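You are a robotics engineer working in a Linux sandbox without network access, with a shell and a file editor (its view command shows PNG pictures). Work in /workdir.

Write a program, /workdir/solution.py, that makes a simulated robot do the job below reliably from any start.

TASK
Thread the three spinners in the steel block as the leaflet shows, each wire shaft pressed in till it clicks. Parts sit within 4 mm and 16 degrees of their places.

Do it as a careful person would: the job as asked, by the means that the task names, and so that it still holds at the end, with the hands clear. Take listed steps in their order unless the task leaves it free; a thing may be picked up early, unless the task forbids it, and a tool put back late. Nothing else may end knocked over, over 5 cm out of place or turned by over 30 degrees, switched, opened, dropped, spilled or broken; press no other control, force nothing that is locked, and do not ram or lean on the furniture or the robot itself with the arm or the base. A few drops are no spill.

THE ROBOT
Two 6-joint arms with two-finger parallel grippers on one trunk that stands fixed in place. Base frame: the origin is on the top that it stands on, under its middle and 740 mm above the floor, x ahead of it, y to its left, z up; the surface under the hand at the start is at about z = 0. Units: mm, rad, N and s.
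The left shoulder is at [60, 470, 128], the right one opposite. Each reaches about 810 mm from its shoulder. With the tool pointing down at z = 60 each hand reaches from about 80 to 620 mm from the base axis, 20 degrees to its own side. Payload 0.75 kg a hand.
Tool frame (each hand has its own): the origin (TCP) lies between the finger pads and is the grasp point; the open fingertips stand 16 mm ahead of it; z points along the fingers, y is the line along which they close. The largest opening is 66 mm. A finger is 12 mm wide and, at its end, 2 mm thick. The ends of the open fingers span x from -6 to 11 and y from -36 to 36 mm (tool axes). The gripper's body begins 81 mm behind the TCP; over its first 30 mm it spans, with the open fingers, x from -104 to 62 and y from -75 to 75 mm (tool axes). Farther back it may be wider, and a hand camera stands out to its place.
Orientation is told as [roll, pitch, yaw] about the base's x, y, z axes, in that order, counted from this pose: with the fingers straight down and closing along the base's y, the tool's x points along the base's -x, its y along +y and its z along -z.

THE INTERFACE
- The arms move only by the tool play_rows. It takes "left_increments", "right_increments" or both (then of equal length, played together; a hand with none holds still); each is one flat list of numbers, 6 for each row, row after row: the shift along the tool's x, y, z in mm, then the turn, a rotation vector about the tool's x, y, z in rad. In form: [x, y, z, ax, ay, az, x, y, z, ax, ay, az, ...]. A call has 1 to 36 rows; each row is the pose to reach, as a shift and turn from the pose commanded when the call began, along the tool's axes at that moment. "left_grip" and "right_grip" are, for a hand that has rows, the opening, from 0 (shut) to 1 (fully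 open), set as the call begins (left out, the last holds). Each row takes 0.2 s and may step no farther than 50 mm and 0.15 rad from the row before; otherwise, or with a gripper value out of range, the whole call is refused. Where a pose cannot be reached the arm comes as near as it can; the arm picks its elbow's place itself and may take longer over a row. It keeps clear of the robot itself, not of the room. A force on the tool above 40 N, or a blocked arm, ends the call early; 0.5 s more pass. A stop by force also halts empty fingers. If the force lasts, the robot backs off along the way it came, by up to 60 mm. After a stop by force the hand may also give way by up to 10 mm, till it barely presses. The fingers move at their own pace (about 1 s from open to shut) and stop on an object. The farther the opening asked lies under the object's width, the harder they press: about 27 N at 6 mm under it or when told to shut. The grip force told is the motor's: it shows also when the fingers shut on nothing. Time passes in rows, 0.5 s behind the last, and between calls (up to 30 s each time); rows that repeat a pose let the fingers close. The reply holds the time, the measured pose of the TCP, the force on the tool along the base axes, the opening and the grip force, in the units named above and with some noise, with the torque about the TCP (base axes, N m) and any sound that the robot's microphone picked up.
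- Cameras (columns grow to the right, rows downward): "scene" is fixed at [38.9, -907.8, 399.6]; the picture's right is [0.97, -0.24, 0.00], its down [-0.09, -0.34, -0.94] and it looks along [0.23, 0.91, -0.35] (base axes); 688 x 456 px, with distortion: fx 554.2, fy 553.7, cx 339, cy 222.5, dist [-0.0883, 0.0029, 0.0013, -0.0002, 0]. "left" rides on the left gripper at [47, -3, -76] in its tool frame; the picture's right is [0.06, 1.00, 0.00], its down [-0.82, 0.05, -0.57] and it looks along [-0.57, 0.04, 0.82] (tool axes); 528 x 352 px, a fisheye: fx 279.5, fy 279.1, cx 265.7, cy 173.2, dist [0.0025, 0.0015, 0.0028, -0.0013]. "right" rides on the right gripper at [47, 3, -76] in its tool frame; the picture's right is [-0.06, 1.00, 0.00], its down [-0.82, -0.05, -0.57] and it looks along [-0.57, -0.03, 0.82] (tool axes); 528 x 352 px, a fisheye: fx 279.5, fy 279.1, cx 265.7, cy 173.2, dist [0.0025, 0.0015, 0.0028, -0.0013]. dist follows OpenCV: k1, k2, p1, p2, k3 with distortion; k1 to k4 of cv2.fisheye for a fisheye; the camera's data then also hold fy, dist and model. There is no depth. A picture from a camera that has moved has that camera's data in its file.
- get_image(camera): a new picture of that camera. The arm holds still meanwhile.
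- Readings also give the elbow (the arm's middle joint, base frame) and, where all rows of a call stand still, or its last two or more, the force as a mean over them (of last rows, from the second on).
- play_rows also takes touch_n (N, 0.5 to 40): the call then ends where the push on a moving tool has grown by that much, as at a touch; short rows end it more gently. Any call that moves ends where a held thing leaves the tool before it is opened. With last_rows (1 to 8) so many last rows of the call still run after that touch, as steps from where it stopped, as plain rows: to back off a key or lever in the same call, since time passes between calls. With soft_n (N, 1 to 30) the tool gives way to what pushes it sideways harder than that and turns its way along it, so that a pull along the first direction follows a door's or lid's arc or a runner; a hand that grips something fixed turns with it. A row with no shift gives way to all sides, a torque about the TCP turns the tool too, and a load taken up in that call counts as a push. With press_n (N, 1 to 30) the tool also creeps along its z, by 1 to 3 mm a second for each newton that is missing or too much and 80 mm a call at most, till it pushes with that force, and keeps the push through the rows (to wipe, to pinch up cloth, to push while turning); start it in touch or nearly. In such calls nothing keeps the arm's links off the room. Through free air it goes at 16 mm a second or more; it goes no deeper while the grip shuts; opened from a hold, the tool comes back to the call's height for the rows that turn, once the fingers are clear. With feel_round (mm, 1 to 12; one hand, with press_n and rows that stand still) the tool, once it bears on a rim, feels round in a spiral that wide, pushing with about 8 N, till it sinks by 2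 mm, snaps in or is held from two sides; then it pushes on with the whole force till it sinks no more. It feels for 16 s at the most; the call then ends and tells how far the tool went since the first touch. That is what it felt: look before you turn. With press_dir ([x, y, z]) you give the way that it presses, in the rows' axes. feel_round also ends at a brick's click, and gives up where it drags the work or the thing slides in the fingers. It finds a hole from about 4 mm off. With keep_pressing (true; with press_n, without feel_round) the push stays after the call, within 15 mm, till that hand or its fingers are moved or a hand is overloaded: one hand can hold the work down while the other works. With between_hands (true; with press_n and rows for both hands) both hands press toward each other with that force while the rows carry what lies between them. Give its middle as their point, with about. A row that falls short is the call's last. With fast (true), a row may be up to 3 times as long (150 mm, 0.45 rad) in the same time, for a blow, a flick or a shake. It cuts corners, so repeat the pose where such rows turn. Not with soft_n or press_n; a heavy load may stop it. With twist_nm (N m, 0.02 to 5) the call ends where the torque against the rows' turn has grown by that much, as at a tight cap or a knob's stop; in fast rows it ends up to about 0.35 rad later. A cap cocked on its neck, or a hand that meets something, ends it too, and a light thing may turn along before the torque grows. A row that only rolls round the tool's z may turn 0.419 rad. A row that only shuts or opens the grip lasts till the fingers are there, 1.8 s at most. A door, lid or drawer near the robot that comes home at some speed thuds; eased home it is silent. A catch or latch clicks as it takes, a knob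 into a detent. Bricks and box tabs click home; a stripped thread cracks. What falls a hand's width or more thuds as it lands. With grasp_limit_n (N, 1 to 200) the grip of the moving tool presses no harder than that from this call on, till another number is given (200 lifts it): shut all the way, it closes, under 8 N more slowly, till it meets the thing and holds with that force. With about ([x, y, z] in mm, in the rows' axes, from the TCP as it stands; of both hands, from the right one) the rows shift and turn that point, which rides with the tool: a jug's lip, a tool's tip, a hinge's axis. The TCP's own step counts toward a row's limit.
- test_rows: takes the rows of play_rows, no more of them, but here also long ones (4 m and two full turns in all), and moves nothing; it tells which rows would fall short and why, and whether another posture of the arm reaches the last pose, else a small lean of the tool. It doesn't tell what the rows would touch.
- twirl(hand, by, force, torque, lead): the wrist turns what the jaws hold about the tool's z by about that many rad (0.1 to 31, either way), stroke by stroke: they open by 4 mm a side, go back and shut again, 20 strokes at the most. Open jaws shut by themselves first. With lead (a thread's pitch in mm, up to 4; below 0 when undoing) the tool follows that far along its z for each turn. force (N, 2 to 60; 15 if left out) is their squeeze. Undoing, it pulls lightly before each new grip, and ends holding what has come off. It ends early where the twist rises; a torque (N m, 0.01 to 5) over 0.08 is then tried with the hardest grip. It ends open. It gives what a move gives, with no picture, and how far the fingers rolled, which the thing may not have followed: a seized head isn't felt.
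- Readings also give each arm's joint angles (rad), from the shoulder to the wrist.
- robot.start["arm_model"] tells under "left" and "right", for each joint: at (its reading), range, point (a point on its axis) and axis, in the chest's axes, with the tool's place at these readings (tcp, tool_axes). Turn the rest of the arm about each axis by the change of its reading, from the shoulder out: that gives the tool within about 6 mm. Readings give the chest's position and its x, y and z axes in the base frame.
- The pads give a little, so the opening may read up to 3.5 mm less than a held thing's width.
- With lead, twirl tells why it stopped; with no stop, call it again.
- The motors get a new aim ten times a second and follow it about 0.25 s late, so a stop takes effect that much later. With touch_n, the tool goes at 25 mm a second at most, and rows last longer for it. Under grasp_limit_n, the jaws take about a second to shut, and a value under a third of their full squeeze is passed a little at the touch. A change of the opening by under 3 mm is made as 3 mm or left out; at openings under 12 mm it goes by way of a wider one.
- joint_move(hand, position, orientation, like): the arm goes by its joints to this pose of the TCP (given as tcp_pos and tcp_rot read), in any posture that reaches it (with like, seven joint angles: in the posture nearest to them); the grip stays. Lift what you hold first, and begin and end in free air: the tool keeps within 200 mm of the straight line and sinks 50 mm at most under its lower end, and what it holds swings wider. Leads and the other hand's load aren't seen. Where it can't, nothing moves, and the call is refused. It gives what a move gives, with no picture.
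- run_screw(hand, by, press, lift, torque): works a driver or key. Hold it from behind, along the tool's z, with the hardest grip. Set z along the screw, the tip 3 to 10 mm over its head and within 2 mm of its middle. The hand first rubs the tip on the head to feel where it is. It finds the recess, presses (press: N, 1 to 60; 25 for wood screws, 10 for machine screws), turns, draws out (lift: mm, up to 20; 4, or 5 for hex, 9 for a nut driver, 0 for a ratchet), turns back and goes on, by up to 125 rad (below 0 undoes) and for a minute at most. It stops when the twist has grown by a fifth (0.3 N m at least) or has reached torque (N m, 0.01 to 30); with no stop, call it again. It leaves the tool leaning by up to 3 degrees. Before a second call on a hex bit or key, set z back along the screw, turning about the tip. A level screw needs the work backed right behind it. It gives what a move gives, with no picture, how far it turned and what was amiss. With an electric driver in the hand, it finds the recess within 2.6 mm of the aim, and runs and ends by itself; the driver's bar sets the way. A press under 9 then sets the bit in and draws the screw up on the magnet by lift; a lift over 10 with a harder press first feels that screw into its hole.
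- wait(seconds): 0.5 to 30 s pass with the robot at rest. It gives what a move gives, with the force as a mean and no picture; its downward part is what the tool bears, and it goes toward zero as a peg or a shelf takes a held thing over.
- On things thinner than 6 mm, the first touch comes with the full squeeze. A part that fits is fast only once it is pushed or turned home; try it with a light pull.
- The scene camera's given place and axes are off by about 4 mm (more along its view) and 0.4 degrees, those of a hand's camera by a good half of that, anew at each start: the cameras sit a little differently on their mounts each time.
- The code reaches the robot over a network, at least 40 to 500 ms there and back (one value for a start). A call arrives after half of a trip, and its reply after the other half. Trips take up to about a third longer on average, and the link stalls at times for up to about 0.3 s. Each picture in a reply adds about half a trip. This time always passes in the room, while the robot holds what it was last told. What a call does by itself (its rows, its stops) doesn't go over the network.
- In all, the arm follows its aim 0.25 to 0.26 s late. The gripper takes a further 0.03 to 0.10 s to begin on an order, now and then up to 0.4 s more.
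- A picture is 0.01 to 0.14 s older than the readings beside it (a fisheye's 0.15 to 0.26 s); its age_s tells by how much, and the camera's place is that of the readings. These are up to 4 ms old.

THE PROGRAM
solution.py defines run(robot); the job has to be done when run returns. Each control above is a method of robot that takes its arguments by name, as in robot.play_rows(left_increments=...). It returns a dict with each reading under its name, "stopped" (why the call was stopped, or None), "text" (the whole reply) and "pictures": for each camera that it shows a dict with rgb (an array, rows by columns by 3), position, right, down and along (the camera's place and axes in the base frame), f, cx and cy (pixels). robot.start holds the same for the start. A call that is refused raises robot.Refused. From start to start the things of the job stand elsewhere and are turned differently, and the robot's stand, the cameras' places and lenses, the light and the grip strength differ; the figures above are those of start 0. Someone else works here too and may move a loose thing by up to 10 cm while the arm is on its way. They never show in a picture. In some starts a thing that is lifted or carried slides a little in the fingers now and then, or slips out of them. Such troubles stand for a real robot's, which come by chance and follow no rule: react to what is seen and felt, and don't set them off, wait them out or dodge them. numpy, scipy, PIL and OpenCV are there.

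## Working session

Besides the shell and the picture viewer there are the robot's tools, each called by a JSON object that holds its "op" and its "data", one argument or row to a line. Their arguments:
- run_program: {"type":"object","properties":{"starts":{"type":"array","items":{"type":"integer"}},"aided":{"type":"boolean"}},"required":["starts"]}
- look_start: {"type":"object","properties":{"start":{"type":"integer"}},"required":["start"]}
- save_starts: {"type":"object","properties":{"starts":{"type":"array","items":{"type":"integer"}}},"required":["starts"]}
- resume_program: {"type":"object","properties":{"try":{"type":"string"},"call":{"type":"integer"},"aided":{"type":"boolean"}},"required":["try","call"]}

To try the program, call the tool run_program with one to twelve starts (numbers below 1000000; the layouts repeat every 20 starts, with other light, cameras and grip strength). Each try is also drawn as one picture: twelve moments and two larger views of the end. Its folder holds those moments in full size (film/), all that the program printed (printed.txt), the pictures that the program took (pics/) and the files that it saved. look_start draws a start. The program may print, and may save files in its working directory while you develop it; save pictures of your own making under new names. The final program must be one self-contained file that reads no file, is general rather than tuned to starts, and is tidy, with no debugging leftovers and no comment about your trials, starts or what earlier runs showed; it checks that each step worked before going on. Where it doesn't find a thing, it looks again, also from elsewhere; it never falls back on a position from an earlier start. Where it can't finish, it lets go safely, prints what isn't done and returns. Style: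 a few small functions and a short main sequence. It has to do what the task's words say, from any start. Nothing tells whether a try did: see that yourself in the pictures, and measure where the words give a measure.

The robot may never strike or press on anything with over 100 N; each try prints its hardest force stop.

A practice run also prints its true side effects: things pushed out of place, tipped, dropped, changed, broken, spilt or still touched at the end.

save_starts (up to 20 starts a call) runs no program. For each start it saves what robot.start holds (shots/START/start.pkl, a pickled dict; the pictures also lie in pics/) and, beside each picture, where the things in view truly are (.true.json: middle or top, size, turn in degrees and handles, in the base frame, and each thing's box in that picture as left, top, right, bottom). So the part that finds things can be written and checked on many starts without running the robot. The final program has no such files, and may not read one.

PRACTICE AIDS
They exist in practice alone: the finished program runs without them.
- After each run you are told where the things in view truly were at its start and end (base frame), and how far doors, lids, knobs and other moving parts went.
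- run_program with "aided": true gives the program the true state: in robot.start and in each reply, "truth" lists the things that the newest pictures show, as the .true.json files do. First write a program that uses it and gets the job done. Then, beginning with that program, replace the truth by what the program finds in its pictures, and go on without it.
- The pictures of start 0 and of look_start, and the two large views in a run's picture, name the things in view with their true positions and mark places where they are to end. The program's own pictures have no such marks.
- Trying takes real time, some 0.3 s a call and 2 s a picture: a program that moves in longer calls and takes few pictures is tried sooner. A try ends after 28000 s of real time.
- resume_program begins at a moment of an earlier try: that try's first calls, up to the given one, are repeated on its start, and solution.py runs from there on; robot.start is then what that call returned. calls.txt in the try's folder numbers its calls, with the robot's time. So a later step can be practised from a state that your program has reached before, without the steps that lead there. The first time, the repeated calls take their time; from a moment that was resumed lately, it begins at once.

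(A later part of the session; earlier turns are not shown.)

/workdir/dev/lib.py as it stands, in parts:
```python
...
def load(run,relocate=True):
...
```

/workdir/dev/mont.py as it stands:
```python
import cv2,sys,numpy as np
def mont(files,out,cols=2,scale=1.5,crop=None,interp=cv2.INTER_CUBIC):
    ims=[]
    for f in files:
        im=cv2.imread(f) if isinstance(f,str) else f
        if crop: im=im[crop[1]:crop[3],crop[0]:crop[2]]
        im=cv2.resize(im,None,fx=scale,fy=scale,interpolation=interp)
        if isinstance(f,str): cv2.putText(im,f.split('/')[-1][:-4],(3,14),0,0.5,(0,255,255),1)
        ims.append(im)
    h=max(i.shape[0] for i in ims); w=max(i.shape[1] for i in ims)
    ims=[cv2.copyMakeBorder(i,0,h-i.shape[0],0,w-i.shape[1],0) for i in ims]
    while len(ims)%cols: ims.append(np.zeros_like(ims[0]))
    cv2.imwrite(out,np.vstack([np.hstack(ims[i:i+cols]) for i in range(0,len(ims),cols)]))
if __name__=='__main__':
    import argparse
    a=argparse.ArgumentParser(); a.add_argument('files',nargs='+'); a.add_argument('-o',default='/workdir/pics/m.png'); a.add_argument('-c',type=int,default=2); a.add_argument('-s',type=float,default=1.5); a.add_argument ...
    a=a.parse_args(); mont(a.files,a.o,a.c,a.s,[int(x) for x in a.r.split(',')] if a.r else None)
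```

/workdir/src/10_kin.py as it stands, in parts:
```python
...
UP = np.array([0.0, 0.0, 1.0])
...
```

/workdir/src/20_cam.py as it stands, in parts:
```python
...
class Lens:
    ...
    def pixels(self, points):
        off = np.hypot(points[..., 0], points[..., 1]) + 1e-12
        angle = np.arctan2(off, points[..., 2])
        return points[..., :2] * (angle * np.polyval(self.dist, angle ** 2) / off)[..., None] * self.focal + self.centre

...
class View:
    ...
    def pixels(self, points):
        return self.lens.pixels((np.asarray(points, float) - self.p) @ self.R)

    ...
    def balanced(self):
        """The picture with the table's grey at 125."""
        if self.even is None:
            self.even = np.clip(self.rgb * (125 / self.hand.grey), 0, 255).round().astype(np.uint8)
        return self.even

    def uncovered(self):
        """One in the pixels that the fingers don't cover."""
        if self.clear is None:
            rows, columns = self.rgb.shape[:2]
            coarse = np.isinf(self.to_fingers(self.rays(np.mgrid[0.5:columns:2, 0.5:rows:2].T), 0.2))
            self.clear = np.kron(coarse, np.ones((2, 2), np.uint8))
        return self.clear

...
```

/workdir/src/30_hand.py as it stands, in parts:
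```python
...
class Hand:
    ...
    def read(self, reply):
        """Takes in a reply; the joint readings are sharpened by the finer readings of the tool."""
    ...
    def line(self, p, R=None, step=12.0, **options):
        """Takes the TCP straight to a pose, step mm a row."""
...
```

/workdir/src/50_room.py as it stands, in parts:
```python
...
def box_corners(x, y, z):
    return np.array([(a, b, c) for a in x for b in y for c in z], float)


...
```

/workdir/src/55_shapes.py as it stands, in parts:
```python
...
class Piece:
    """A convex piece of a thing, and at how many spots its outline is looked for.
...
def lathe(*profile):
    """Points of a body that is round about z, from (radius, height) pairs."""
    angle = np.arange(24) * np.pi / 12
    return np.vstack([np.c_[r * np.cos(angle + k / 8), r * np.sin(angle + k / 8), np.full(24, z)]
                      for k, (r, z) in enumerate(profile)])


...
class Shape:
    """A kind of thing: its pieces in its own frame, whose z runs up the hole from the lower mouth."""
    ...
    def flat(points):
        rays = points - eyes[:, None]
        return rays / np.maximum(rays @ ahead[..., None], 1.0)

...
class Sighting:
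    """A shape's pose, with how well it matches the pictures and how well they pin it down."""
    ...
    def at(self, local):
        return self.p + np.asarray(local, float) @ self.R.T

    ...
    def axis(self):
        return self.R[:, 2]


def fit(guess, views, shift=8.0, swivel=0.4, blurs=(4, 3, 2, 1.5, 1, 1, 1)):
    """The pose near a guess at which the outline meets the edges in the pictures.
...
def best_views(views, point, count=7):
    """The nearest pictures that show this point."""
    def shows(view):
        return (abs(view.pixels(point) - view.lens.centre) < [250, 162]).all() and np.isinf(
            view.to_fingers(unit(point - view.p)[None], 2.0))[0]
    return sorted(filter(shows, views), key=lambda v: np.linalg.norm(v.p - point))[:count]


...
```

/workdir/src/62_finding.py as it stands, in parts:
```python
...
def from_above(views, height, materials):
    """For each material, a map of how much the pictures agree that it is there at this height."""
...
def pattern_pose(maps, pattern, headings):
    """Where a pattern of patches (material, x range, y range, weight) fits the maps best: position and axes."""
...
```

```bash
cd /workdir && cat src/55_shapes.py src/60_survey.py src/62_finding.py
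```

```text
# ---------------------------------------------------------------- what the things look like

# Mean and spread of log brightness, log red/green and log green/blue, with the table as the grey of 125.
MATERIALS = {
    'grey': ((-0.10, 0.00, 0.00), (0.35, 0.04, 0.05)),
    'wood': ((0.05, 0.21, 0.38), (0.30, 0.05, 0.09)),
    'white': ((0.45, 0.01, 0.03), (0.18, 0.04, 0.06)),
    'black': ((-1.00, 0.02, 0.03), (0.35, 0.08, 0.10)),
    'brass': ((-0.25, 0.27, 0.85), (0.45, 0.08, 0.22)),
    'purple': ((-0.55, 0.35, -0.75), (0.45, 0.16, 0.25)),
    'green': ((-0.60, -0.35, 0.90), (0.45, 0.17, 0.30)),
    'orange': ((-0.55, 0.80, 0.65), (0.45, 0.17, 0.25)),
    'red': ((-0.55, 1.25, 0.12), (0.40, 0.28, 0.13)),
    'yellow': ((-0.15, 0.14, 1.55), (0.35, 0.07, 0.35)),
}


def colour_features(rgb):
    red, green, blue = np.moveaxis(np.log((rgb + 8.0) / 133), -1, 0)
    return np.stack([(red + green + blue) / 3, red - green, green - blue], -1)


def belief_tables():
    """For each material, how sure a colour (in steps of 4) is to be of it."""
    grid = colour_features(np.mgrid[2:256:4, 2:256:4, 2:256:4].reshape(3, -1).T)
    odds = {name: (1 + (((grid - mean) / spread) ** 2).sum(1) / 8) ** -5.5 / np.prod(spread)
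            for name, (mean, spread) in MATERIALS.items()}
    total = sum(odds.values())
    tables = {name: (o / total).astype(np.float32) for name, o in odds.items()}
    tables['steel'] = tables['grey'] + tables['white'] + 0.5 * tables['black']
    return tables


BELIEF = belief_tables()


def belief(rgb, material):
    step = np.clip(rgb, 0, 255).astype(np.int32) >> 2
    return BELIEF[material][(step[..., 0] << 12) + (step[..., 1] << 6) + step[..., 2]]


class Piece:
    """A convex piece of a thing, and at how many spots its outline is looked for.

    A piece that faces one way is a dark mark on the surface; one of two points is a thin line.
    """

    def __init__(self, points, material, spots, weight=1.0, faces=None):
        self.points, self.material, self.spots = np.asarray(points, float), material, spots
        self.weight, self.faces = weight, faces


def lathe(*profile):
    """Points of a body that is round about z, from (radius, height) pairs."""
    angle = np.arange(24) * np.pi / 12
    return np.vstack([np.c_[r * np.cos(angle + k / 8), r * np.sin(angle + k / 8), np.full(24, z)]
                      for k, (r, z) in enumerate(profile)])


def holes(height):
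    return [Piece(lathe((2.0, z)), 'black', 10, 0.5, faces) for z, faces in ((height - 0.5, UP), (0.5, -UP))]


def spoon(tip_x=9.0, tip_z=11.0, slant=0.45, length=47.0, width=31.0, taper=0.15, bow=4.0, cup=3.0):
    """Points of the blade's cupped, egg-shaped shell; it hangs toward +x."""
    ring, angle = np.repeat([1.0, 0.85, 0.55], 40), np.tile(np.arange(40) * np.pi / 20, 3)
    along, across = ring * np.cos(angle), ring * np.sin(angle)
    across = across * (1 + taper * along)
    flat = np.c_[bow * (1 - along ** 2) - cup * across ** 2, across * width / 2, -(1 + along) * length / 2]
    return flat @ about(1, -slant).T + [tip_x, 0, tip_z]


class Shape:
    """A kind of thing: its pieces in its own frame, whose z runs up the hole from the lower mouth."""

    def __init__(self, kind, colour, pieces):
        self.kind, self.colour, self.pieces = kind, colour, pieces
        self.points = np.vstack([piece.points for piece in pieces])
        self.middle = (pieces[0].points.min(0) + pieces[0].points.max(0)) / 2

    def __str__(self):
        return f'{self.colour} {self.kind}'


def bead(colour):
    height = np.linspace(-6, 6, 11)
    return Shape('bead', colour, [Piece(lathe(*zip(np.sqrt(6.5 ** 2 - height ** 2), height + 6)), colour, 32)] + holes(12))


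def skirt(colour):
    return Shape('skirt', colour, [Piece(lathe((15.5, 1), (14.5, 11), (12, 23), (8, 34)), colour, 48, 0.4),
                                   Piece(lathe((7.5, 34), (7.5, 46.5), (6, 48)), colour, 32)] + holes(48)[:1])


def blade(colour):
    return Shape('blade', colour, [Piece(spoon(), 'brass' if colour == 'gold' else 'steel', 60),
                                   Piece(lathe((4.5, 0), (4.5, 14)), 'brass', 28)] + holes(14))


WEIGHT = Shape('weight', 'brass', [Piece(lathe((5.5, 0), (6.7, 2), (7, 6), (6.7, 13), (5.6, 20), (4, 26)), 'brass', 44)] + holes(26))
WIRE = Shape('wire', 'steel', [Piece(lathe((4.25, 0), (4.25, 40.6)), 'steel', 40), Piece(lathe((5.75, -3), (5.75, 0)), 'brass', 16),
                               Piece([(0, 0, 48), (0, 0, 140)], 'steel', 30)])


# ---------------------------------------------------------------- fitting a shape's outline to pictures

FAN = np.stack([f(np.arange(48) * np.pi / 24) for f in (np.cos, np.sin)], 1)


def outline(shape, eyes):
    """Spots on a shape's outline as seen from these eyes (in its frame), their outward normals and their weights."""
    ahead = unit(unit(shape.points - eyes[:, None]).mean(1))
    aside = unit(np.cross(ahead, [0.31, 0.52, 0.8]))
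    fan = FAN @ np.stack([aside, np.cross(ahead, aside)], 1)
    each = np.arange(len(eyes))[:, None]

    def flat(points):
        rays = points - eyes[:, None]
        return rays / np.maximum(rays @ ahead[..., None], 1.0)

    spots, normals, limits = [], [], []
    for piece in shape.pieces:
        reach = flat(piece.points) @ flip(fan)
        corners = piece.points[reach.argmax(1)]
        sides = np.roll(corners, -1, 1) - corners
        length = np.linalg.norm(flat(corners + sides) - flat(corners), axis=-1) + 1e-12
        ends = length.cumsum(1)
        at = (np.arange(piece.spots) + 0.5) / piece.spots * ends[:, -1:]
        k = (at[..., None] > ends[:, None]).sum(-1)
        spots.append(corners[each, k] + sides[each, k] * (1 - (ends[each, k] - at) / length[each, k])[..., None])
        normals.append(unit(np.cross(sides[each, k], spots[-1] - eyes[:, None])))
        limits.append(reach.max(1)[:, None] + 0.002)
    weights = []
    for piece, on_piece in zip(shape.pieces, spots):
        reach = flat(on_piece) @ flip(fan)
        weight = np.full(on_piece.shape[:2], piece.weight)
        if piece.faces is not None:
            weight *= unit(eyes[:, None] - on_piece) @ piece.faces > 0.3
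        for other, limit in zip(shape.pieces, limits):
            if other is not piece and other.faces is None and len(other.points) > 2:
                if piece.faces is None or not np.isclose(other.points[:, 2], piece.points[0, 2], atol=0.6).any():
                    weight *= ~(reach < limit).all(-1)
        weights.append(weight)
    return np.concatenate(spots, 1), np.concatenate(normals, 1), np.concatenate(weights, 1)


def edge_signs(piece, colours):
    """How much each step (of 0.6 pixels) along the normals looks like this piece's outline, from 0 to 1."""
    bright = colours[..., 4:-4, :].mean(-1) + 30
    if len(piece.points) == 2:
        colours = ndimage.uniform_filter1d(colours, 3, axis=1)
        left, right = (colours[..., 4:-4, :] - colours[..., s, :] for s in (slice(None, -8), slice(8, None)))
        ridge = np.sqrt(np.maximum((left * right).sum(-1), 0)) / bright
        return ridge ** 2 / (ridge ** 2 + 0.15 ** 2)
    change = colours[..., 5:-3, :] - colours[..., 3:-5, :]
    if piece.faces is not None:
        edge = np.maximum(change.mean(-1), 0) / bright
        return edge ** 2 / (edge ** 2 + 0.15 ** 2)
    edge = np.linalg.norm(change, axis=-1) / bright
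    own = belief(colours, piece.material)
    inside, outside = (own[..., :-8] + own[..., 2:-6]) / 2, (own[..., 8:] + own[..., 6:-2]) / 2
    return edge ** 2 / (edge ** 2 + 0.15 ** 2) * (0.12 + 0.88 * inside) * (1 - 0.7 * outside)


def read_outline(shape, p, R, views, blur, grown=0.0):
    """For each spot of the outline: pose lever, how far out the edge seems (pixels), its trust, its weight, its match."""
    eyes = (np.array([v.p for v in views]) - p) @ R
    spots, normals, weights = outline(shape, eyes)
    pixel = np.linalg.norm(spots - eyes[:, None], axis=-1, keepdims=True) / 280
    reach = int(blur * 2.4 / 0.6) + 1
    steps = 0.6 * np.arange(-reach - 4, reach + 5)
    colours, seen = [], []
    for view, at, out in zip(views, p + spots @ R.T, normals * pixel @ R.T):
        start = view.pixels(at)
        where = (start[:, None] + (steps + grown)[:, None] * (view.pixels(at + out) - start)[:, None]).astype(np.float32)
        colours.append(cv2.remap(view.balanced(), where[..., 0], where[..., 1], cv2.INTER_LINEAR))
        seen.append(cv2.remap(view.uncovered(), where[..., 0], where[..., 1], cv2.INTER_NEAREST))
    colours, seen, steps = np.array(colours, np.float32), np.array(seen, bool), steps[4:-4]
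    parts = np.split(colours, np.cumsum([piece.spots for piece in shape.pieces])[:-1], 1)
    signs = np.concatenate([edge_signs(*pair) for pair in zip(shape.pieces, parts)], 1) * seen[..., 4:-4]
    weights = weights * seen[..., reach + 2:reach + 7].all(-1)
    odds = signs ** 2 * np.exp(-0.5 * (steps / blur) ** 2) + 1e-9
    total = odds.sum(-1)
    mean = odds @ steps / total
    sharp = np.clip(1 - (odds @ steps ** 2 / total - mean ** 2) / blur ** 2, 0.4, 1)
    levers = np.concatenate([normals, np.cross(spots - shape.middle, normals)], -1) / pixel
    match = signs[..., reach - 1:reach + 2].max(-1)
    return levers, mean / sharp, sharp * total / (total + 0.03 * blur), weights, match


class Sighting:
    """A shape's pose, with how well it matches the pictures and how well they pin it down."""

    def __init__(self, shape, p, R):
        self.shape, self.p, self.R = shape, np.array(p, float), np.array(R, float)
        self.match, self.spread = 0.0, np.full(6, np.inf)

    def at(self, local):
        return self.p + np.asarray(local, float) @ self.R.T

    @property
    def middle(self):
        return self.at(self.shape.middle)

    @property
    def axis(self):
        return self.R[:, 2]


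def fit(guess, views, shift=8.0, swivel=0.4, blurs=(4, 3, 2, 1.5, 1, 1, 1)):
    """The pose near a guess at which the outline meets the edges in the pictures.

    shift and swivel tell how far off the guess may be, along and about its own axes.
    """
    shape, middle, R, grown = guess.shape, guess.middle, guess.R, 0.0
    prior = np.r_[np.broadcast_to(shift, 3), np.broadcast_to(swivel, 3), 0.3] ** -2.0
    for blur in blurs:
        levers, offsets, trust, weights, match = read_outline(shape, middle - R @ shape.middle, R, views, blur, grown)
        levers = np.concatenate([levers, np.ones_like(levers[..., :1])], -1).reshape(-1, 7)
        weighted = levers.T * (trust * weights).ravel() / blur ** 2
        normal = weighted @ levers + np.diag(prior)
        moved = np.r_[(middle - guess.middle) @ guess.R, rotvec(guess.R.T @ R), grown]
        step = np.linalg.solve(normal, weighted @ offsets.ravel() - prior * moved)
        middle, R, grown = middle + R @ step[:3], R @ turn(step[3:6]), grown + step[6]
    found = Sighting(shape, middle - R @ shape.middle, R)
    found.match = (match * weights).sum() / (weights.sum() + 2)
    found.spread = np.sqrt(np.diag(np.linalg.inv(normal)))[:6]
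    return found


# The tilts (degrees, about the thing's y) at which each kind comes to rest, and the headings tried for each.
RESTS = {'bead': [(0, 1)], 'weight': [(0, 1), (90, 8)], 'skirt': [(0, 1), (100, 8)], 'blade': [(-50, 8), (115, 8)],
         'wire': [(90, 24)]}


def best_views(views, point, count=7):
    """The nearest pictures that show this point."""
    def shows(view):
        return (abs(view.pixels(point) - view.lens.centre) < [250, 162]).all() and np.isinf(
            view.to_fingers(unit(point - view.p)[None], 2.0))[0]
    return sorted(filter(shows, views), key=lambda v: np.linalg.norm(v.p - point))[:count]


def identify(shape, point, views):
    """The best pose of a shape whose middle is near this point, however it may lie."""
    pixel = np.mean([np.linalg.norm(v.p - point) for v in views]) / 280
    coarse = np.maximum(np.array([5.0, 4.0, 3.0, 2.0]) / pixel * np.ptp(shape.pieces[0].points, axis=0).max() / 45, 2)
    poses = [about(2, 2 * np.pi * k / count) @ about(1, np.radians(tilt))
             for tilt, count in RESTS[shape.kind] for k in range(count)]
    rough = [fit(Sighting(shape, point - R @ shape.middle, R), views, blurs=[*coarse, 1.5]) for R in poses]
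    return max((fit(s, views, blurs=(2, 2, 1.5, 1, 1, 1)) for s in sorted(rough, key=lambda s: -s.match)[:3]), key=lambda s: s.match)


# ---------------------------------------------------------------- the survey of the table

SURVEY_HEIGHT = 240.0
# x, y, heading and lean (degrees) of the right hand; the left hand's poses are their mirror images.
SURVEY_POSES = [(300, -60, 60, 15), (170, -10, 10, 5), (200, -70, -30, 35), (320, -40, -90, -15), (430, -70, -70, -20),
                (430, -150, -100, 5), (430, -250, -70, -30), (330, -280, 0, 0), (440, -170, 20, 60), (180, -160, 20, 15),
                (290, -430, 60, 25), (420, -330, 140, 15), (440, -380, 100, -15), (220, -410, 10, -5)]


def parked(hand):
    return hand.arm.inverse(np.array([260.0, -400.0 * hand.side, 280.0]), tool_axes(0.0))


def survey(hands):
    """Pictures of the whole table from well above the tallest things."""
    views, slabs = [], [Slab((300, 0, 0), np.eye(3), (300, 600, 180))]
    for hand, other in (hands, hands[::-1]):
        Room(hand, other, slabs=slabs).travel(parked(hand))
    for hand, other in (hands, hands[::-1]):
        room = Room(hand, other, slabs=slabs)
        for x, y, heading, lean in SURVEY_POSES:
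            axes = tool_axes(np.radians(heading * hand.side), np.radians(lean))
            room.travel(hand.arm.inverse(np.array([x, y * hand.side, SURVEY_HEIGHT]), axes))
            views.append(hand.look())
        room.travel(parked(hand))
    return views


# ---------------------------------------------------------------- finding things in the survey's pictures

CELL = 3.0
GROUND = np.mgrid[60:570:CELL, -560:580:CELL].transpose(1, 2, 0)


def from_above(views, height, materials):
    """For each material, a map of how much the pictures agree that it is there at this height."""
    points = np.dstack([GROUND, np.full(GROUND.shape[:2], height)])
    sums, total = np.zeros((len(materials),) + GROUND.shape[:2]), 0.3
    for view in views:
        where = view.pixels(points).astype(np.float32)
        colours = cv2.remap(view.balanced(), where[..., 0], where[..., 1], cv2.INTER_LINEAR)
        weight = cv2.remap(view.uncovered(), where[..., 0], where[..., 1], cv2.INTER_NEAREST) * np.minimum(
            (view.p[2] - height) / np.linalg.norm(points - view.p, axis=-1) + 0.1, 1) ** 4
        sums += [weight * belief(colours, m) for m in materials]
        total = total + weight
    return dict(zip(materials, sums / total))


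def pattern_pose(maps, pattern, headings):
    """Where a pattern of patches (material, x range, y range, weight) fits the maps best: position and axes."""
    grid, best = np.mgrid[-168:169:CELL, -168:169:CELL].transpose(1, 2, 0), []
    for R in about(2, np.radians(headings)):
        x, y = np.moveaxis(grid @ R[:2, :2], -1, 0)
        kernels = {material: 0 for material, *_ in pattern}
        for material, xs, ys, weight in pattern:
            patch = (x > xs[0]) & (x < xs[1]) & (y > ys[0]) & (y < ys[1])
            kernels[material] += patch * weight / patch.sum()
        score = sum(cv2.filter2D(maps[m], -1, k, borderType=cv2.BORDER_CONSTANT) for m, k in kernels.items())
        best.append((score.max(), np.r_[GROUND.reshape(-1, 2)[score.argmax()], 0], R))
    return max(best, key=lambda b: b[0])[1:]


def flat(x, y, z):
    return box_corners(x, y, (z,))


STRIPS = {'purple': -95.0, 'green': 0.0, 'orange': 95.0}
BOARD = Shape('board', 'wooden', [Piece(box_corners((-110, 110), (-100, 100), (0, 12)), 'wood', 160)])
BLOCK = Shape('block', 'steel', [Piece(box_corners((-130, 130), (-30, 30), (0, 22)), 'steel', 100, 0.5)])


def find_board(views, wood, side):
    own = {'wood': wood * (GROUND[..., 1] * side < 0)}
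    pattern = [('wood', (-110, 110), (-100, 100), 2.4), ('wood', (-122, 122), (-112, 112), -2.0)]
    guess = Sighting(BOARD, *pattern_pose(own, pattern, np.arange(-44, 45, 4)))
    return fit(guess, best_views(views, guess.middle, 12), swivel=0.05)


def find_block(views):
    pattern = [(colour, (x - 28 - rim, x + 28 + rim), (-29 - rim, -19 + rim), weight)
               for colour, x in STRIPS.items() for rim, weight in ((0, 1.0), (9, -1.0))]
    guess = Sighting(BLOCK, *pattern_pose(from_above(views, 22.0, list(STRIPS)), pattern, np.arange(0, 360, 4)))
    return fit(guess, best_views(views, guess.middle, 12), swivel=0.05)
```

```bash
cd /workdir && cat build.sh dev/devhook.py dev/lib.py dev/m7.py dev/t18.py dev/truth.py dev/fake.py
```

```text
#!/bin/bash
# ./build.sh [devmain.py]  -> solution.py
cd /workdir
if [ -n "$1" ]; then cat src/[0-8]*.py dev/devhook.py "$1" > solution.py; else cat src/[0-9]*.py > solution.py; fi
python3 -m py_compile solution.py && wc -l solution.py
import pickle, time
np.set_printoptions(precision=2, suppress=True, linewidth=200)
SHOTS = []
def keep(v, tag):
    SHOTS.append(dict(tag=tag, side=v.hand.side, rgb=v.rgb, read=v.read, opening=v.opening, p=v.p, R=v.R, tool_p=v.tool_p, tool_R=v.tool_R))
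    return v
def dump(hands, **more):
    pickle.dump(dict(shots=SHOTS, errors={h.side: h.errors for h in hands}, mounts={h.side: h.mounts for h in hands}, log=LOG, **more), open('D.pkl', 'wb'))
LOG = []
_read = Hand.read
def _logged(self, reply):
    _read(self, reply)
    LOG.append(dict(side=self.side, t=reply['t'], q=self.q.copy(), aim=getattr(self, 'going', self.q).copy(), F=np.r_[reply[self.name + '_force'], reply[self.name + '_moment']], tag=TAG[0], lag=self.lag.copy(), op=self.opening, gf=reply[self.name + '_gripper_force']))
Hand.read = _logged
TAG = ['']
def resume(robot, hands, run):
    D = pickle.load(open('/workdir/runs/%s/D.pkl' % run, 'rb')); t = robot.start['t']
    for h in hands:
        h.errors, h.mounts = D['errors'][h.side], D['mounts'][h.side]
        l = [l for l in D['log'] if l['side'] == h.side and l['t'] <= t + 0.05][-1]
        h.aim = h.going = l['aim'].copy(); h.lag = l.get('lag', h.lag).copy(); h.read(robot.start)
    return D
_init = Hand.__init__
def _init2(self, robot, name):
    robot.start.setdefault('pictures', {})
    if name not in robot.start['pictures']: robot.start['pictures'][name] = dict(f=279.5, fy=279.1, cx=265.7, cy=173.2, dist=[0.0025, 0.0015, 0.0028, -0.0013])
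    _init(self, robot, name)
Hand.__init__ = _init2
import sys,glob,pickle,json,time
for f in sorted(glob.glob('/workdir/src/[0-8]*.py')): exec(compile(open(f).read(),f,'exec'),globals())
np.set_printoptions(precision=2,suppress=True,linewidth=220,sign=' ')
sys.path.insert(0,'/workdir/dev')
from mont import mont
def virt(v,X,mm,px=300,up=UP,img=None):
    """virtual pinhole crop centred on X, mm wide at X"""
    d=np.linalg.norm(X-v.p); z=(X-v.p)/d; x=np.cross(z,up)
    if np.linalg.norm(x)<0.15: x=v.R[:,0]-z*(v.R[:,0]@z)
    x=unit(x); y=np.cross(z,x)
    g=(np.arange(px)-(px-1)/2)*mm/px; G=X+g[None,:,None]*x+g[:,None,None]*y
    u=v.pixels(G).astype(np.float32)
    im=cv2.remap(v.rgb if img is None else img,u[...,0],u[...,1],cv2.INTER_CUBIC)[...,::-1].copy()
    def pr(P):
        r=np.asarray(P,float)-v.p; r=r*(d/(r@z))[...,None]+v.p-X
        return np.stack([r@x,r@y],-1)*px/mm+(px-1)/2
    return im,pr
def ortho(v,centre,mm,res,z,yaw=0):
    g=(np.arange(int(mm/res))-(int(mm/res)-1)/2)*res; R=about(2,yaw)
    G=np.r_[centre[:2],z]-g[:,None,None]*R[:,0]-g[None,:,None]*R[:,1]
    u=v.pixels(G).astype(np.float32); return cv2.remap(v.rgb,u[...,0],u[...,1],cv2.INTER_CUBIC)[...,::-1].copy()
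class FakeHand:
    def __init__(s,side,pic): s.side=side; s.arm=Arm(side); s.as_read=Arm(side); s.lens=Lens(pic); s.errors=np.zeros(12); s.mounts=[]; s.name='right' if side>0 else 'left'
    def mount(s):
        m=np.mean(s.mounts,0); R=turn(m[3:]); return m[:3]+R@s.errors[6:9],R@turn(s.errors[9:])
def load_old(run,errors=None):
    P=pickle.load(open(run+'/D.pkl','rb'))[0]; H={}; V=[]
    for p in P:
        s=1 if p['side']=='right' else -1
        h=H.setdefault(s,FakeHand(s,p['pic'])); h.q=p['q0']; h.opening=p['opening']
        h.mounts.append(np.r_[p['R'].T@(p['pic']['position']-p['p']),rotvec(p['R'].T@camera_axes(p['pic']))])
        v=View(h,p['pic']); v.tag=p['tag']; v.truth=p['truth']; V.append(v)
    if errors is not None:
        H[-1].errors,H[1].errors=np.array(errors[0]),np.array(errors[1])
    for v in V: v.locate()
    return V,H
PIC0=dict(f=279.5,fy=279.1,cx=265.7,cy=173.2,dist=[0.0025,0.0015,0.0028,-0.0013])
def load(run,relocate=True):
    D=pickle.load(open(f'/workdir/runs/{run}/D.pkl','rb')); H={}; V=[]
    for s in D['errors']: H[s]=FakeHand(s,PIC0); H[s].errors=D['errors'][s]; H[s].mounts=D['mounts'][s]; H[s].arm.__dict__.update(D.get('arms',{}).get(s,{}))
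    for d in D['shots']:
        v=View.__new__(View); v.__dict__.update(d); v.hand=H[d['side']]; v.lens=v.hand.lens; v.even=v.clear=None
        if relocate: v.locate()
        V.append(v)
    for s in H:
        H[s].grey=D['grey'][s] if 'grey' in D else table_grey([v for v in V if v.hand.side==s and v.tag=='survey']) if V[0].tag=='survey' else np.array({-1:[111.,107,101],1:[122.,120,115]}[s])
    return V,H,D
def draw(v,fs,X=None,mm=80,px=260,label=None):
    if not isinstance(fs,(list,tuple)): fs=[fs]
    im,pr=virt(v,fs[0].middle if X is None else X,mm,px,img=v.balanced())
    for f in fs:
        sp,nr,w=outline(f.shape,((v.p-f.p)@f.R)[None])
        for u,ww in zip(pr(f.at(sp[0])),w[0]):
            if ww>0 and abs(u).max()<5000: cv2.circle(im,(int(u[0]*16),int(u[1]*16)),12,(255,255,0),-1,cv2.LINE_AA,4)
    if label: cv2.putText(im,label,(2,11),0,0.4,(0,255,255),1)
    return im
def seeing(V,X,n=8,margin=3):
    c=[v for v in V if np.isinf(v.to_fingers(unit(X-v.p)[None],margin))[0] and (abs(v.pixels(X)-[264,176])<[250,162]).all()]
    return sorted(c,key=lambda v:np.linalg.norm(v.p-X))[:n]
def vray(v,X,mm,px,uv,up=UP):
    X=np.asarray(X,float); d=np.linalg.norm(X-v.p); z=(X-v.p)/d; x=np.cross(z,up)
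    if np.linalg.norm(x)<0.15: x=v.R[:,0]-z*(v.R[:,0]@z)
    x=unit(x); y=np.cross(z,x); g=(np.array(uv,float)-(px-1)/2)*mm/px
    return unit(X+g[0]*x+g[1]*y-v.p)
def tri(L):
    o=np.array([v.p for v,r in L]); r=np.array([r for v,r in L]); X=crossing(o,r)
    return X,np.linalg.norm(np.cross(X-o,r),axis=1)
def run(robot):
    hands=Hand(robot,'left'),Hand(robot,'right'); T={}
    gi=robot.get_image
    class Rb:
        def __getattr__(s,k): return getattr(robot,k)
        def get_image(s,camera):
            r=gi(camera=camera)
            for x in (r.get('truth') or []):
                if isinstance(x,dict): T[(x['name'],tuple(x['centre']))]=x
            return r
    for h in hands: h.robot=Rb()
    for h in hands: h.sync()
    V=survey(hands)
    try:
        t=time.process_time(); spots,fit=calibrate(hands,V); print(len(spots),fit,time.process_time()-t,[h.errors[:6]*57.3 for h in hands])
    except Exception as e: print(repr(e)); spots=None
    for v in V: keep(v,'survey')
    dump(hands,truth=list(T.values()),spots=spots,scene=robot.start['pictures']['scene'] if 'scene' in robot.start['pictures'] else None)
from lib import *
out={}
for s in range(12):
    V,H,D=load('026_start%d'%s); t=time.time(); wood=from_above(V,12.,['wood'])['wood']
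    F=[find_board(V,wood,-1),find_board(V,wood,1),find_block(V)]; T=[x for x in D['truth'] if 'block' in x['name']][0]
    print(s,'%.1fs'%(time.time()-t),*['%s %.1f tilt%s m%.2f |'%(f.p.round(1),np.degrees(np.arctan2(f.R[1,0],f.R[0,0])),np.degrees(f.axis[:2]),f.match) for f in F],T['yaw'])
    out[s]=[(f.p,f.R) for f in F]
    for k,f in enumerate(F):
        for z in ((12,32,50,70),(12,26,56,84),(22,))[k]:
            G=f.at(np.dstack([np.mgrid[140:-140:-.7,140:-140:-.7].transpose(1,2,0),np.full((400,400),z)])); a=0;w=1e-3
            for v in best_views(V,f.middle,8):
                u=v.pixels(G).astype(np.float32); m=cv2.remap(v.uncovered(),u[...,0],u[...,1],0)[...,None]; a=a+cv2.remap(v.balanced(),u[...,0],u[...,1],cv2.INTER_CUBIC)*1.*m; w=w+m
            out.setdefault((k,z),[]).append(a/w)
ims=[]
for k in out:
    if isinstance(k,tuple): im=np.clip((np.median(out[k],0)[...,::-1]-40)*1.4,0,255).astype(np.uint8).copy(); cv2.putText(im,str(k),(2,12),0,.5,(0,255,255)); ims.append(im)
mont(ims,'../pics/m.png',4,1.0); pickle.dump({s:out[s] for s in range(12)},open('fix.pkl','wb'))
from lib import *
def things(s):
    T={}
    for c in ('left','right','scene'):
        d=json.load(open(f'../shots/{s}/pics/000_{c}.true.json'))
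        for x in (d if isinstance(d,list) else d['things']): T[(x['name'],tuple(x['centre']))]=x
    return list(T.values())
if __name__=='__main__':
  for s in range(20):
    T=things(s); b=[x for x in T if 'block' in x['name']][0]; a=np.radians(b['yaw']); c=np.array(b['centre'][:2])
    out=[]
    for side in (-1,1):
        worst=[]
        for k in (-1,0,1):
            X=np.r_[c+95*k*np.array([np.cos(a),np.sin(a)]),190]; d=X-shoulder(side)
            for lean in range(-30,91,5):
                Rt=tool_axes(np.arctan2(d[1],d[0]),np.radians(lean)); w=X-Rt@[2,0,10]-WRIST*Rt[:,2]-shoulder(side)
                if np.linalg.norm(w)<590: break
            worst.append((int(np.hypot(*d[:2])),lean))
        out.append(max(worst))
    print(s,c,b['yaw'],out,'blades',[(int(x['centre'][0]),int(x['centre'][1]),int(x['centre'][2]),x['tilt']) for x in T if 'blade' in x['name']])
"""kinematic dry run: python3 fake.py [run call]"""
import sys,pickle,numpy as np,os
from scipy.spatial.transform import Rotation
S={}; exec(compile(open('/workdir/solution.py').read(),'solution.py','exec'),S)
turn=S['turn']; forward=lambda q,s:S['Arm'](s).forward(q); inverse=lambda p,R,s,b:S['Arm'](s).inverse(p,R)
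class Robot:
    Refused=ValueError
    def __init__(s,q=None,t=0):
        s.q=q or {'left':np.array([0.906,0.295,1.204,0.003,1.651,0.902]),'right':np.array([1.047,0.216,1.319,-0.002,1.618,1.045])}; s.op={'left':66,'right':66}; s.t=t; s.calls=0; s.pics=0
        s.start=s.reply(); s.start['pictures']={n:s.pic(n) for n in s.q}
    def side(s,n): return 1 if n=='right' else -1
    def reply(s):
        r={'t':s.t,'stopped':None,'text':'','pictures':{}}; s.calls+=1
        for n,q in s.q.items():
            p,R=forward(q,s.side(n))[:2]; r.update({n+'_tcp_pos':p,n+'_tcp_rot':Rotation.from_matrix(R@S['TOOL_DOWN']).as_euler('xyz'),n+'_joint angles':np.insert(q,2,0),n+'_opening':s.op[n],n+'_force':[0,0,0],n+'_moment':[0,0,0],n+'_gripper_force':0})
        return r
    def pic(s,n):
        p,R=forward(s.q[n],s.side(n))[:2]; C=R@turn([-0.48,-0.48,1.5])
        return dict(rgb=np.zeros((352,528,3),np.uint8),position=p+R@[47,0,-76],right=C[:,0],down=C[:,1],along=C[:,2],f=279.5,fy=279.1,cx=265.7,cy=173.2,dist=[0.0025,0.0015,0.0028,-0.0013])
    def get_image(s,camera): s.pics+=1; return {'pictures':{camera:s.pic(camera)}}
    def wait(s,seconds): s.t+=seconds; return s.reply()
    def joint_move(s,hand,position,orientation,like): s.q[hand]=np.delete(like,2); return s.reply()
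    def play_rows(s,**k):
        for n in s.q:
            if n+'_increments' in k:
                p,R=forward(s.q[n],s.side(n))[:2]; rows=np.reshape(k[n+'_increments'],(-1,6)); s.t+=0.5+0.2*len(rows); assert len(rows)<=36
                for r in rows:
                    c=[inverse(p+R@r[:3],R@turn(r[3:]),s.side(n),b) for b in (1,-1)]; c=[s.q[n]+S['wrap'](x-s.q[n]) for x in c]; s.q[n]=min(c,key=lambda x:abs(x-s.q[n]).sum())
                    assert np.isfinite(s.q[n]).all()
                if n+'_grip' in k: s.op[n]=66*k[n+'_grip']
        return s.reply()
if __name__=='__main__':
    os.chdir('/tmp'); q=None; t=0
    if len(sys.argv)>1:
        t=float(sys.argv[2]); D=pickle.load(open(f'/workdir/runs/{sys.argv[1]}/D.pkl','rb')); q={n:[l for l in D['log'] if l['side']==sd and l['t']<=t+0.05][-1]['aim'] for n,sd in (('left',-1),('right',1))}
    r=Robot(q,t); S['run'](r); print('calls',r.calls,'pics',r.pics,'t',r.t)
```

View /workdir/pics/m.png

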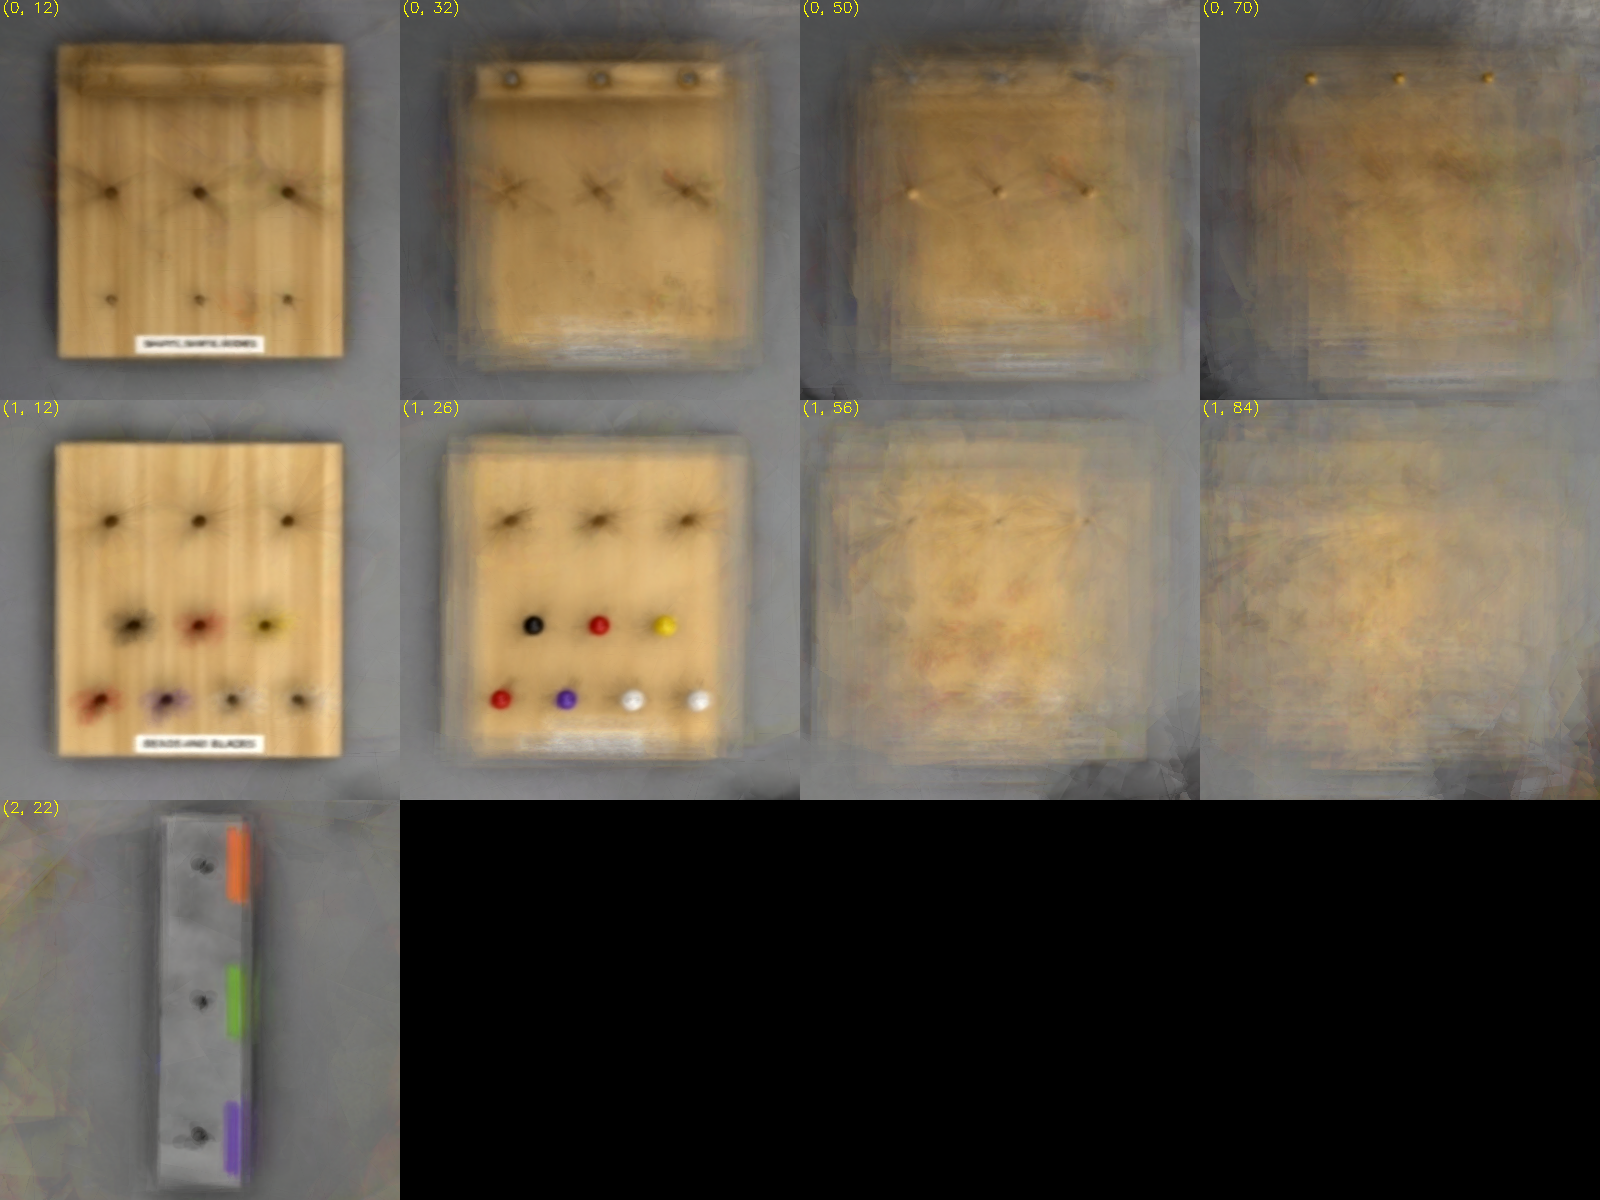

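```bash
cd /workdir
python3 - <<'E'
import re
p='/workdir/src/55_shapes.py'; s=open(p).read()
s=s.replace("""    A piece that faces one way is a dark mark on the surface; one of two points is a thin line.""","""    A piece that faces one way is a mark on the surface; one of two points is a thin line.""")
s=s.replace("Piece(lathe((2.0, z)), 'black', 10, 0.5, faces)","Piece(lathe((2.0, z)), 'hole', 10, 0.5, faces)")
s=s.replace("    if piece.faces is not None:\n        edge = np.maximum(change","    if piece.material == 'hole':\n        edge = np.maximum(change")
open(p,'w').write(s)
E
cd dev && cat > t19.py <<'E'
from lib import *
def mk(L=26.5,y0=-30,y1=-19,r=4.3):
    return Shape('block','steel',[Piece(box_corners((-130,130),(-30,30),(0,22)),'steel',60,0.15)]+[Piece(flat((x-L,x+L),(y0,y1),22),c,40,1,UP) for c,x in STRIPS.items()]+[Piece(lathe((r,22))+[x,0,0],'hole',16,1,UP) for x in STRIPS.values()])
A=[];B=[]
for s in range(12):
    V,H,D=load('026_start%d'%s)
    pattern = [(colour, (x - 28 - rim, x + 28 + rim), (-29 - rim, -19 + rim), weight) for colour, x in STRIPS.items() for rim, weight in ((0, 1.0), (9, -1.0))]
    g=Sighting(mk(),*pattern_pose(from_above(V,22.,list(STRIPS)),pattern,np.arange(0,360,4)))
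    f=fit(g,best_views(V,g.middle,12),swivel=(0.01,0.01,0.05)); print(s,f.p,np.degrees(f.axis[:2]),'%.2f'%f.match,f.spread)
    G=f.at(np.dstack([np.mgrid[45:-45:-.2,-140:140:.2][::-1].transpose(1,2,0),np.full((450,1400),22)])); a=0;w=1e-3
    for v in best_views(V,f.middle,6):
        u=v.pixels(G).astype(np.float32); m=cv2.remap(v.uncovered(),u[...,0],u[...,1],0)[...,None]; a=a+cv2.remap(v.balanced(),u[...,0],u[...,1],cv2.INTER_CUBIC)*1.*m; w=w+m
    A.append(a/w)
im=np.clip((np.median(A,0)[...,::-1]-40)*1.6,0,255).astype(np.uint8).copy()
cv2.imwrite('../pics/m.png',im)
E
python3 t19.py
```

```text
0 [ 315.22   69.2     1.82] [-0.44  2.19] 0.61 [ 0.1   0.08  0.15  0.01  0.    0.  ]
1 [339.8  -19.04   2.03] [ 2.3   1.37] 0.60 [ 0.1   0.1   0.16  0.01  0.    0.  ]
2 [316.09  43.95  -0.07] [ 0.88  2.09] 0.63 [ 0.1   0.09  0.14  0.01  0.    0.  ]
3 [296.19  -6.69  -0.17] [ 1.49 -1.43] 0.66 [ 0.09  0.09  0.16  0.01  0.    0.  ]
4 [317.34 -47.36   0.32] [-0.69 -0.63] 0.66 [ 0.09  0.09  0.16  0.01  0.    0.  ]
5 [241.71 112.18  -0.62] [-0.3  -0.83] 0.68 [ 0.1   0.09  0.14  0.01  0.    0.  ]
6 [252.07 -11.2    0.81] [-0.31 -1.27] 0.60 [ 0.09  0.09  0.15  0.01  0.    0.  ]
7 [308.56  57.06  -0.54] [ 0.59 -1.38] 0.61 [ 0.1   0.09  0.15  0.01  0.    0.  ]
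8 [315.85  51.12  -0.03] [-0.57  1.89] 0.68 [ 0.09  0.09  0.15  0.01  0.    0.  ]
9 [329.41  -7.96  -1.44] [-0.33 -1.25] 0.67 [ 0.09  0.08  0.15  0.01  0.    0.  ]
10 [395.46  42.31  -2.66] [-0.9   0.58] 0.62 [ 0.1   0.1   0.15  0.01  0.    0.  ]
11 [266.6  -59.12  -0.44] [ 0.58 -2.37] 0.65 [ 0.1   0.09  0.14  0.01  0.    0.  ]
```

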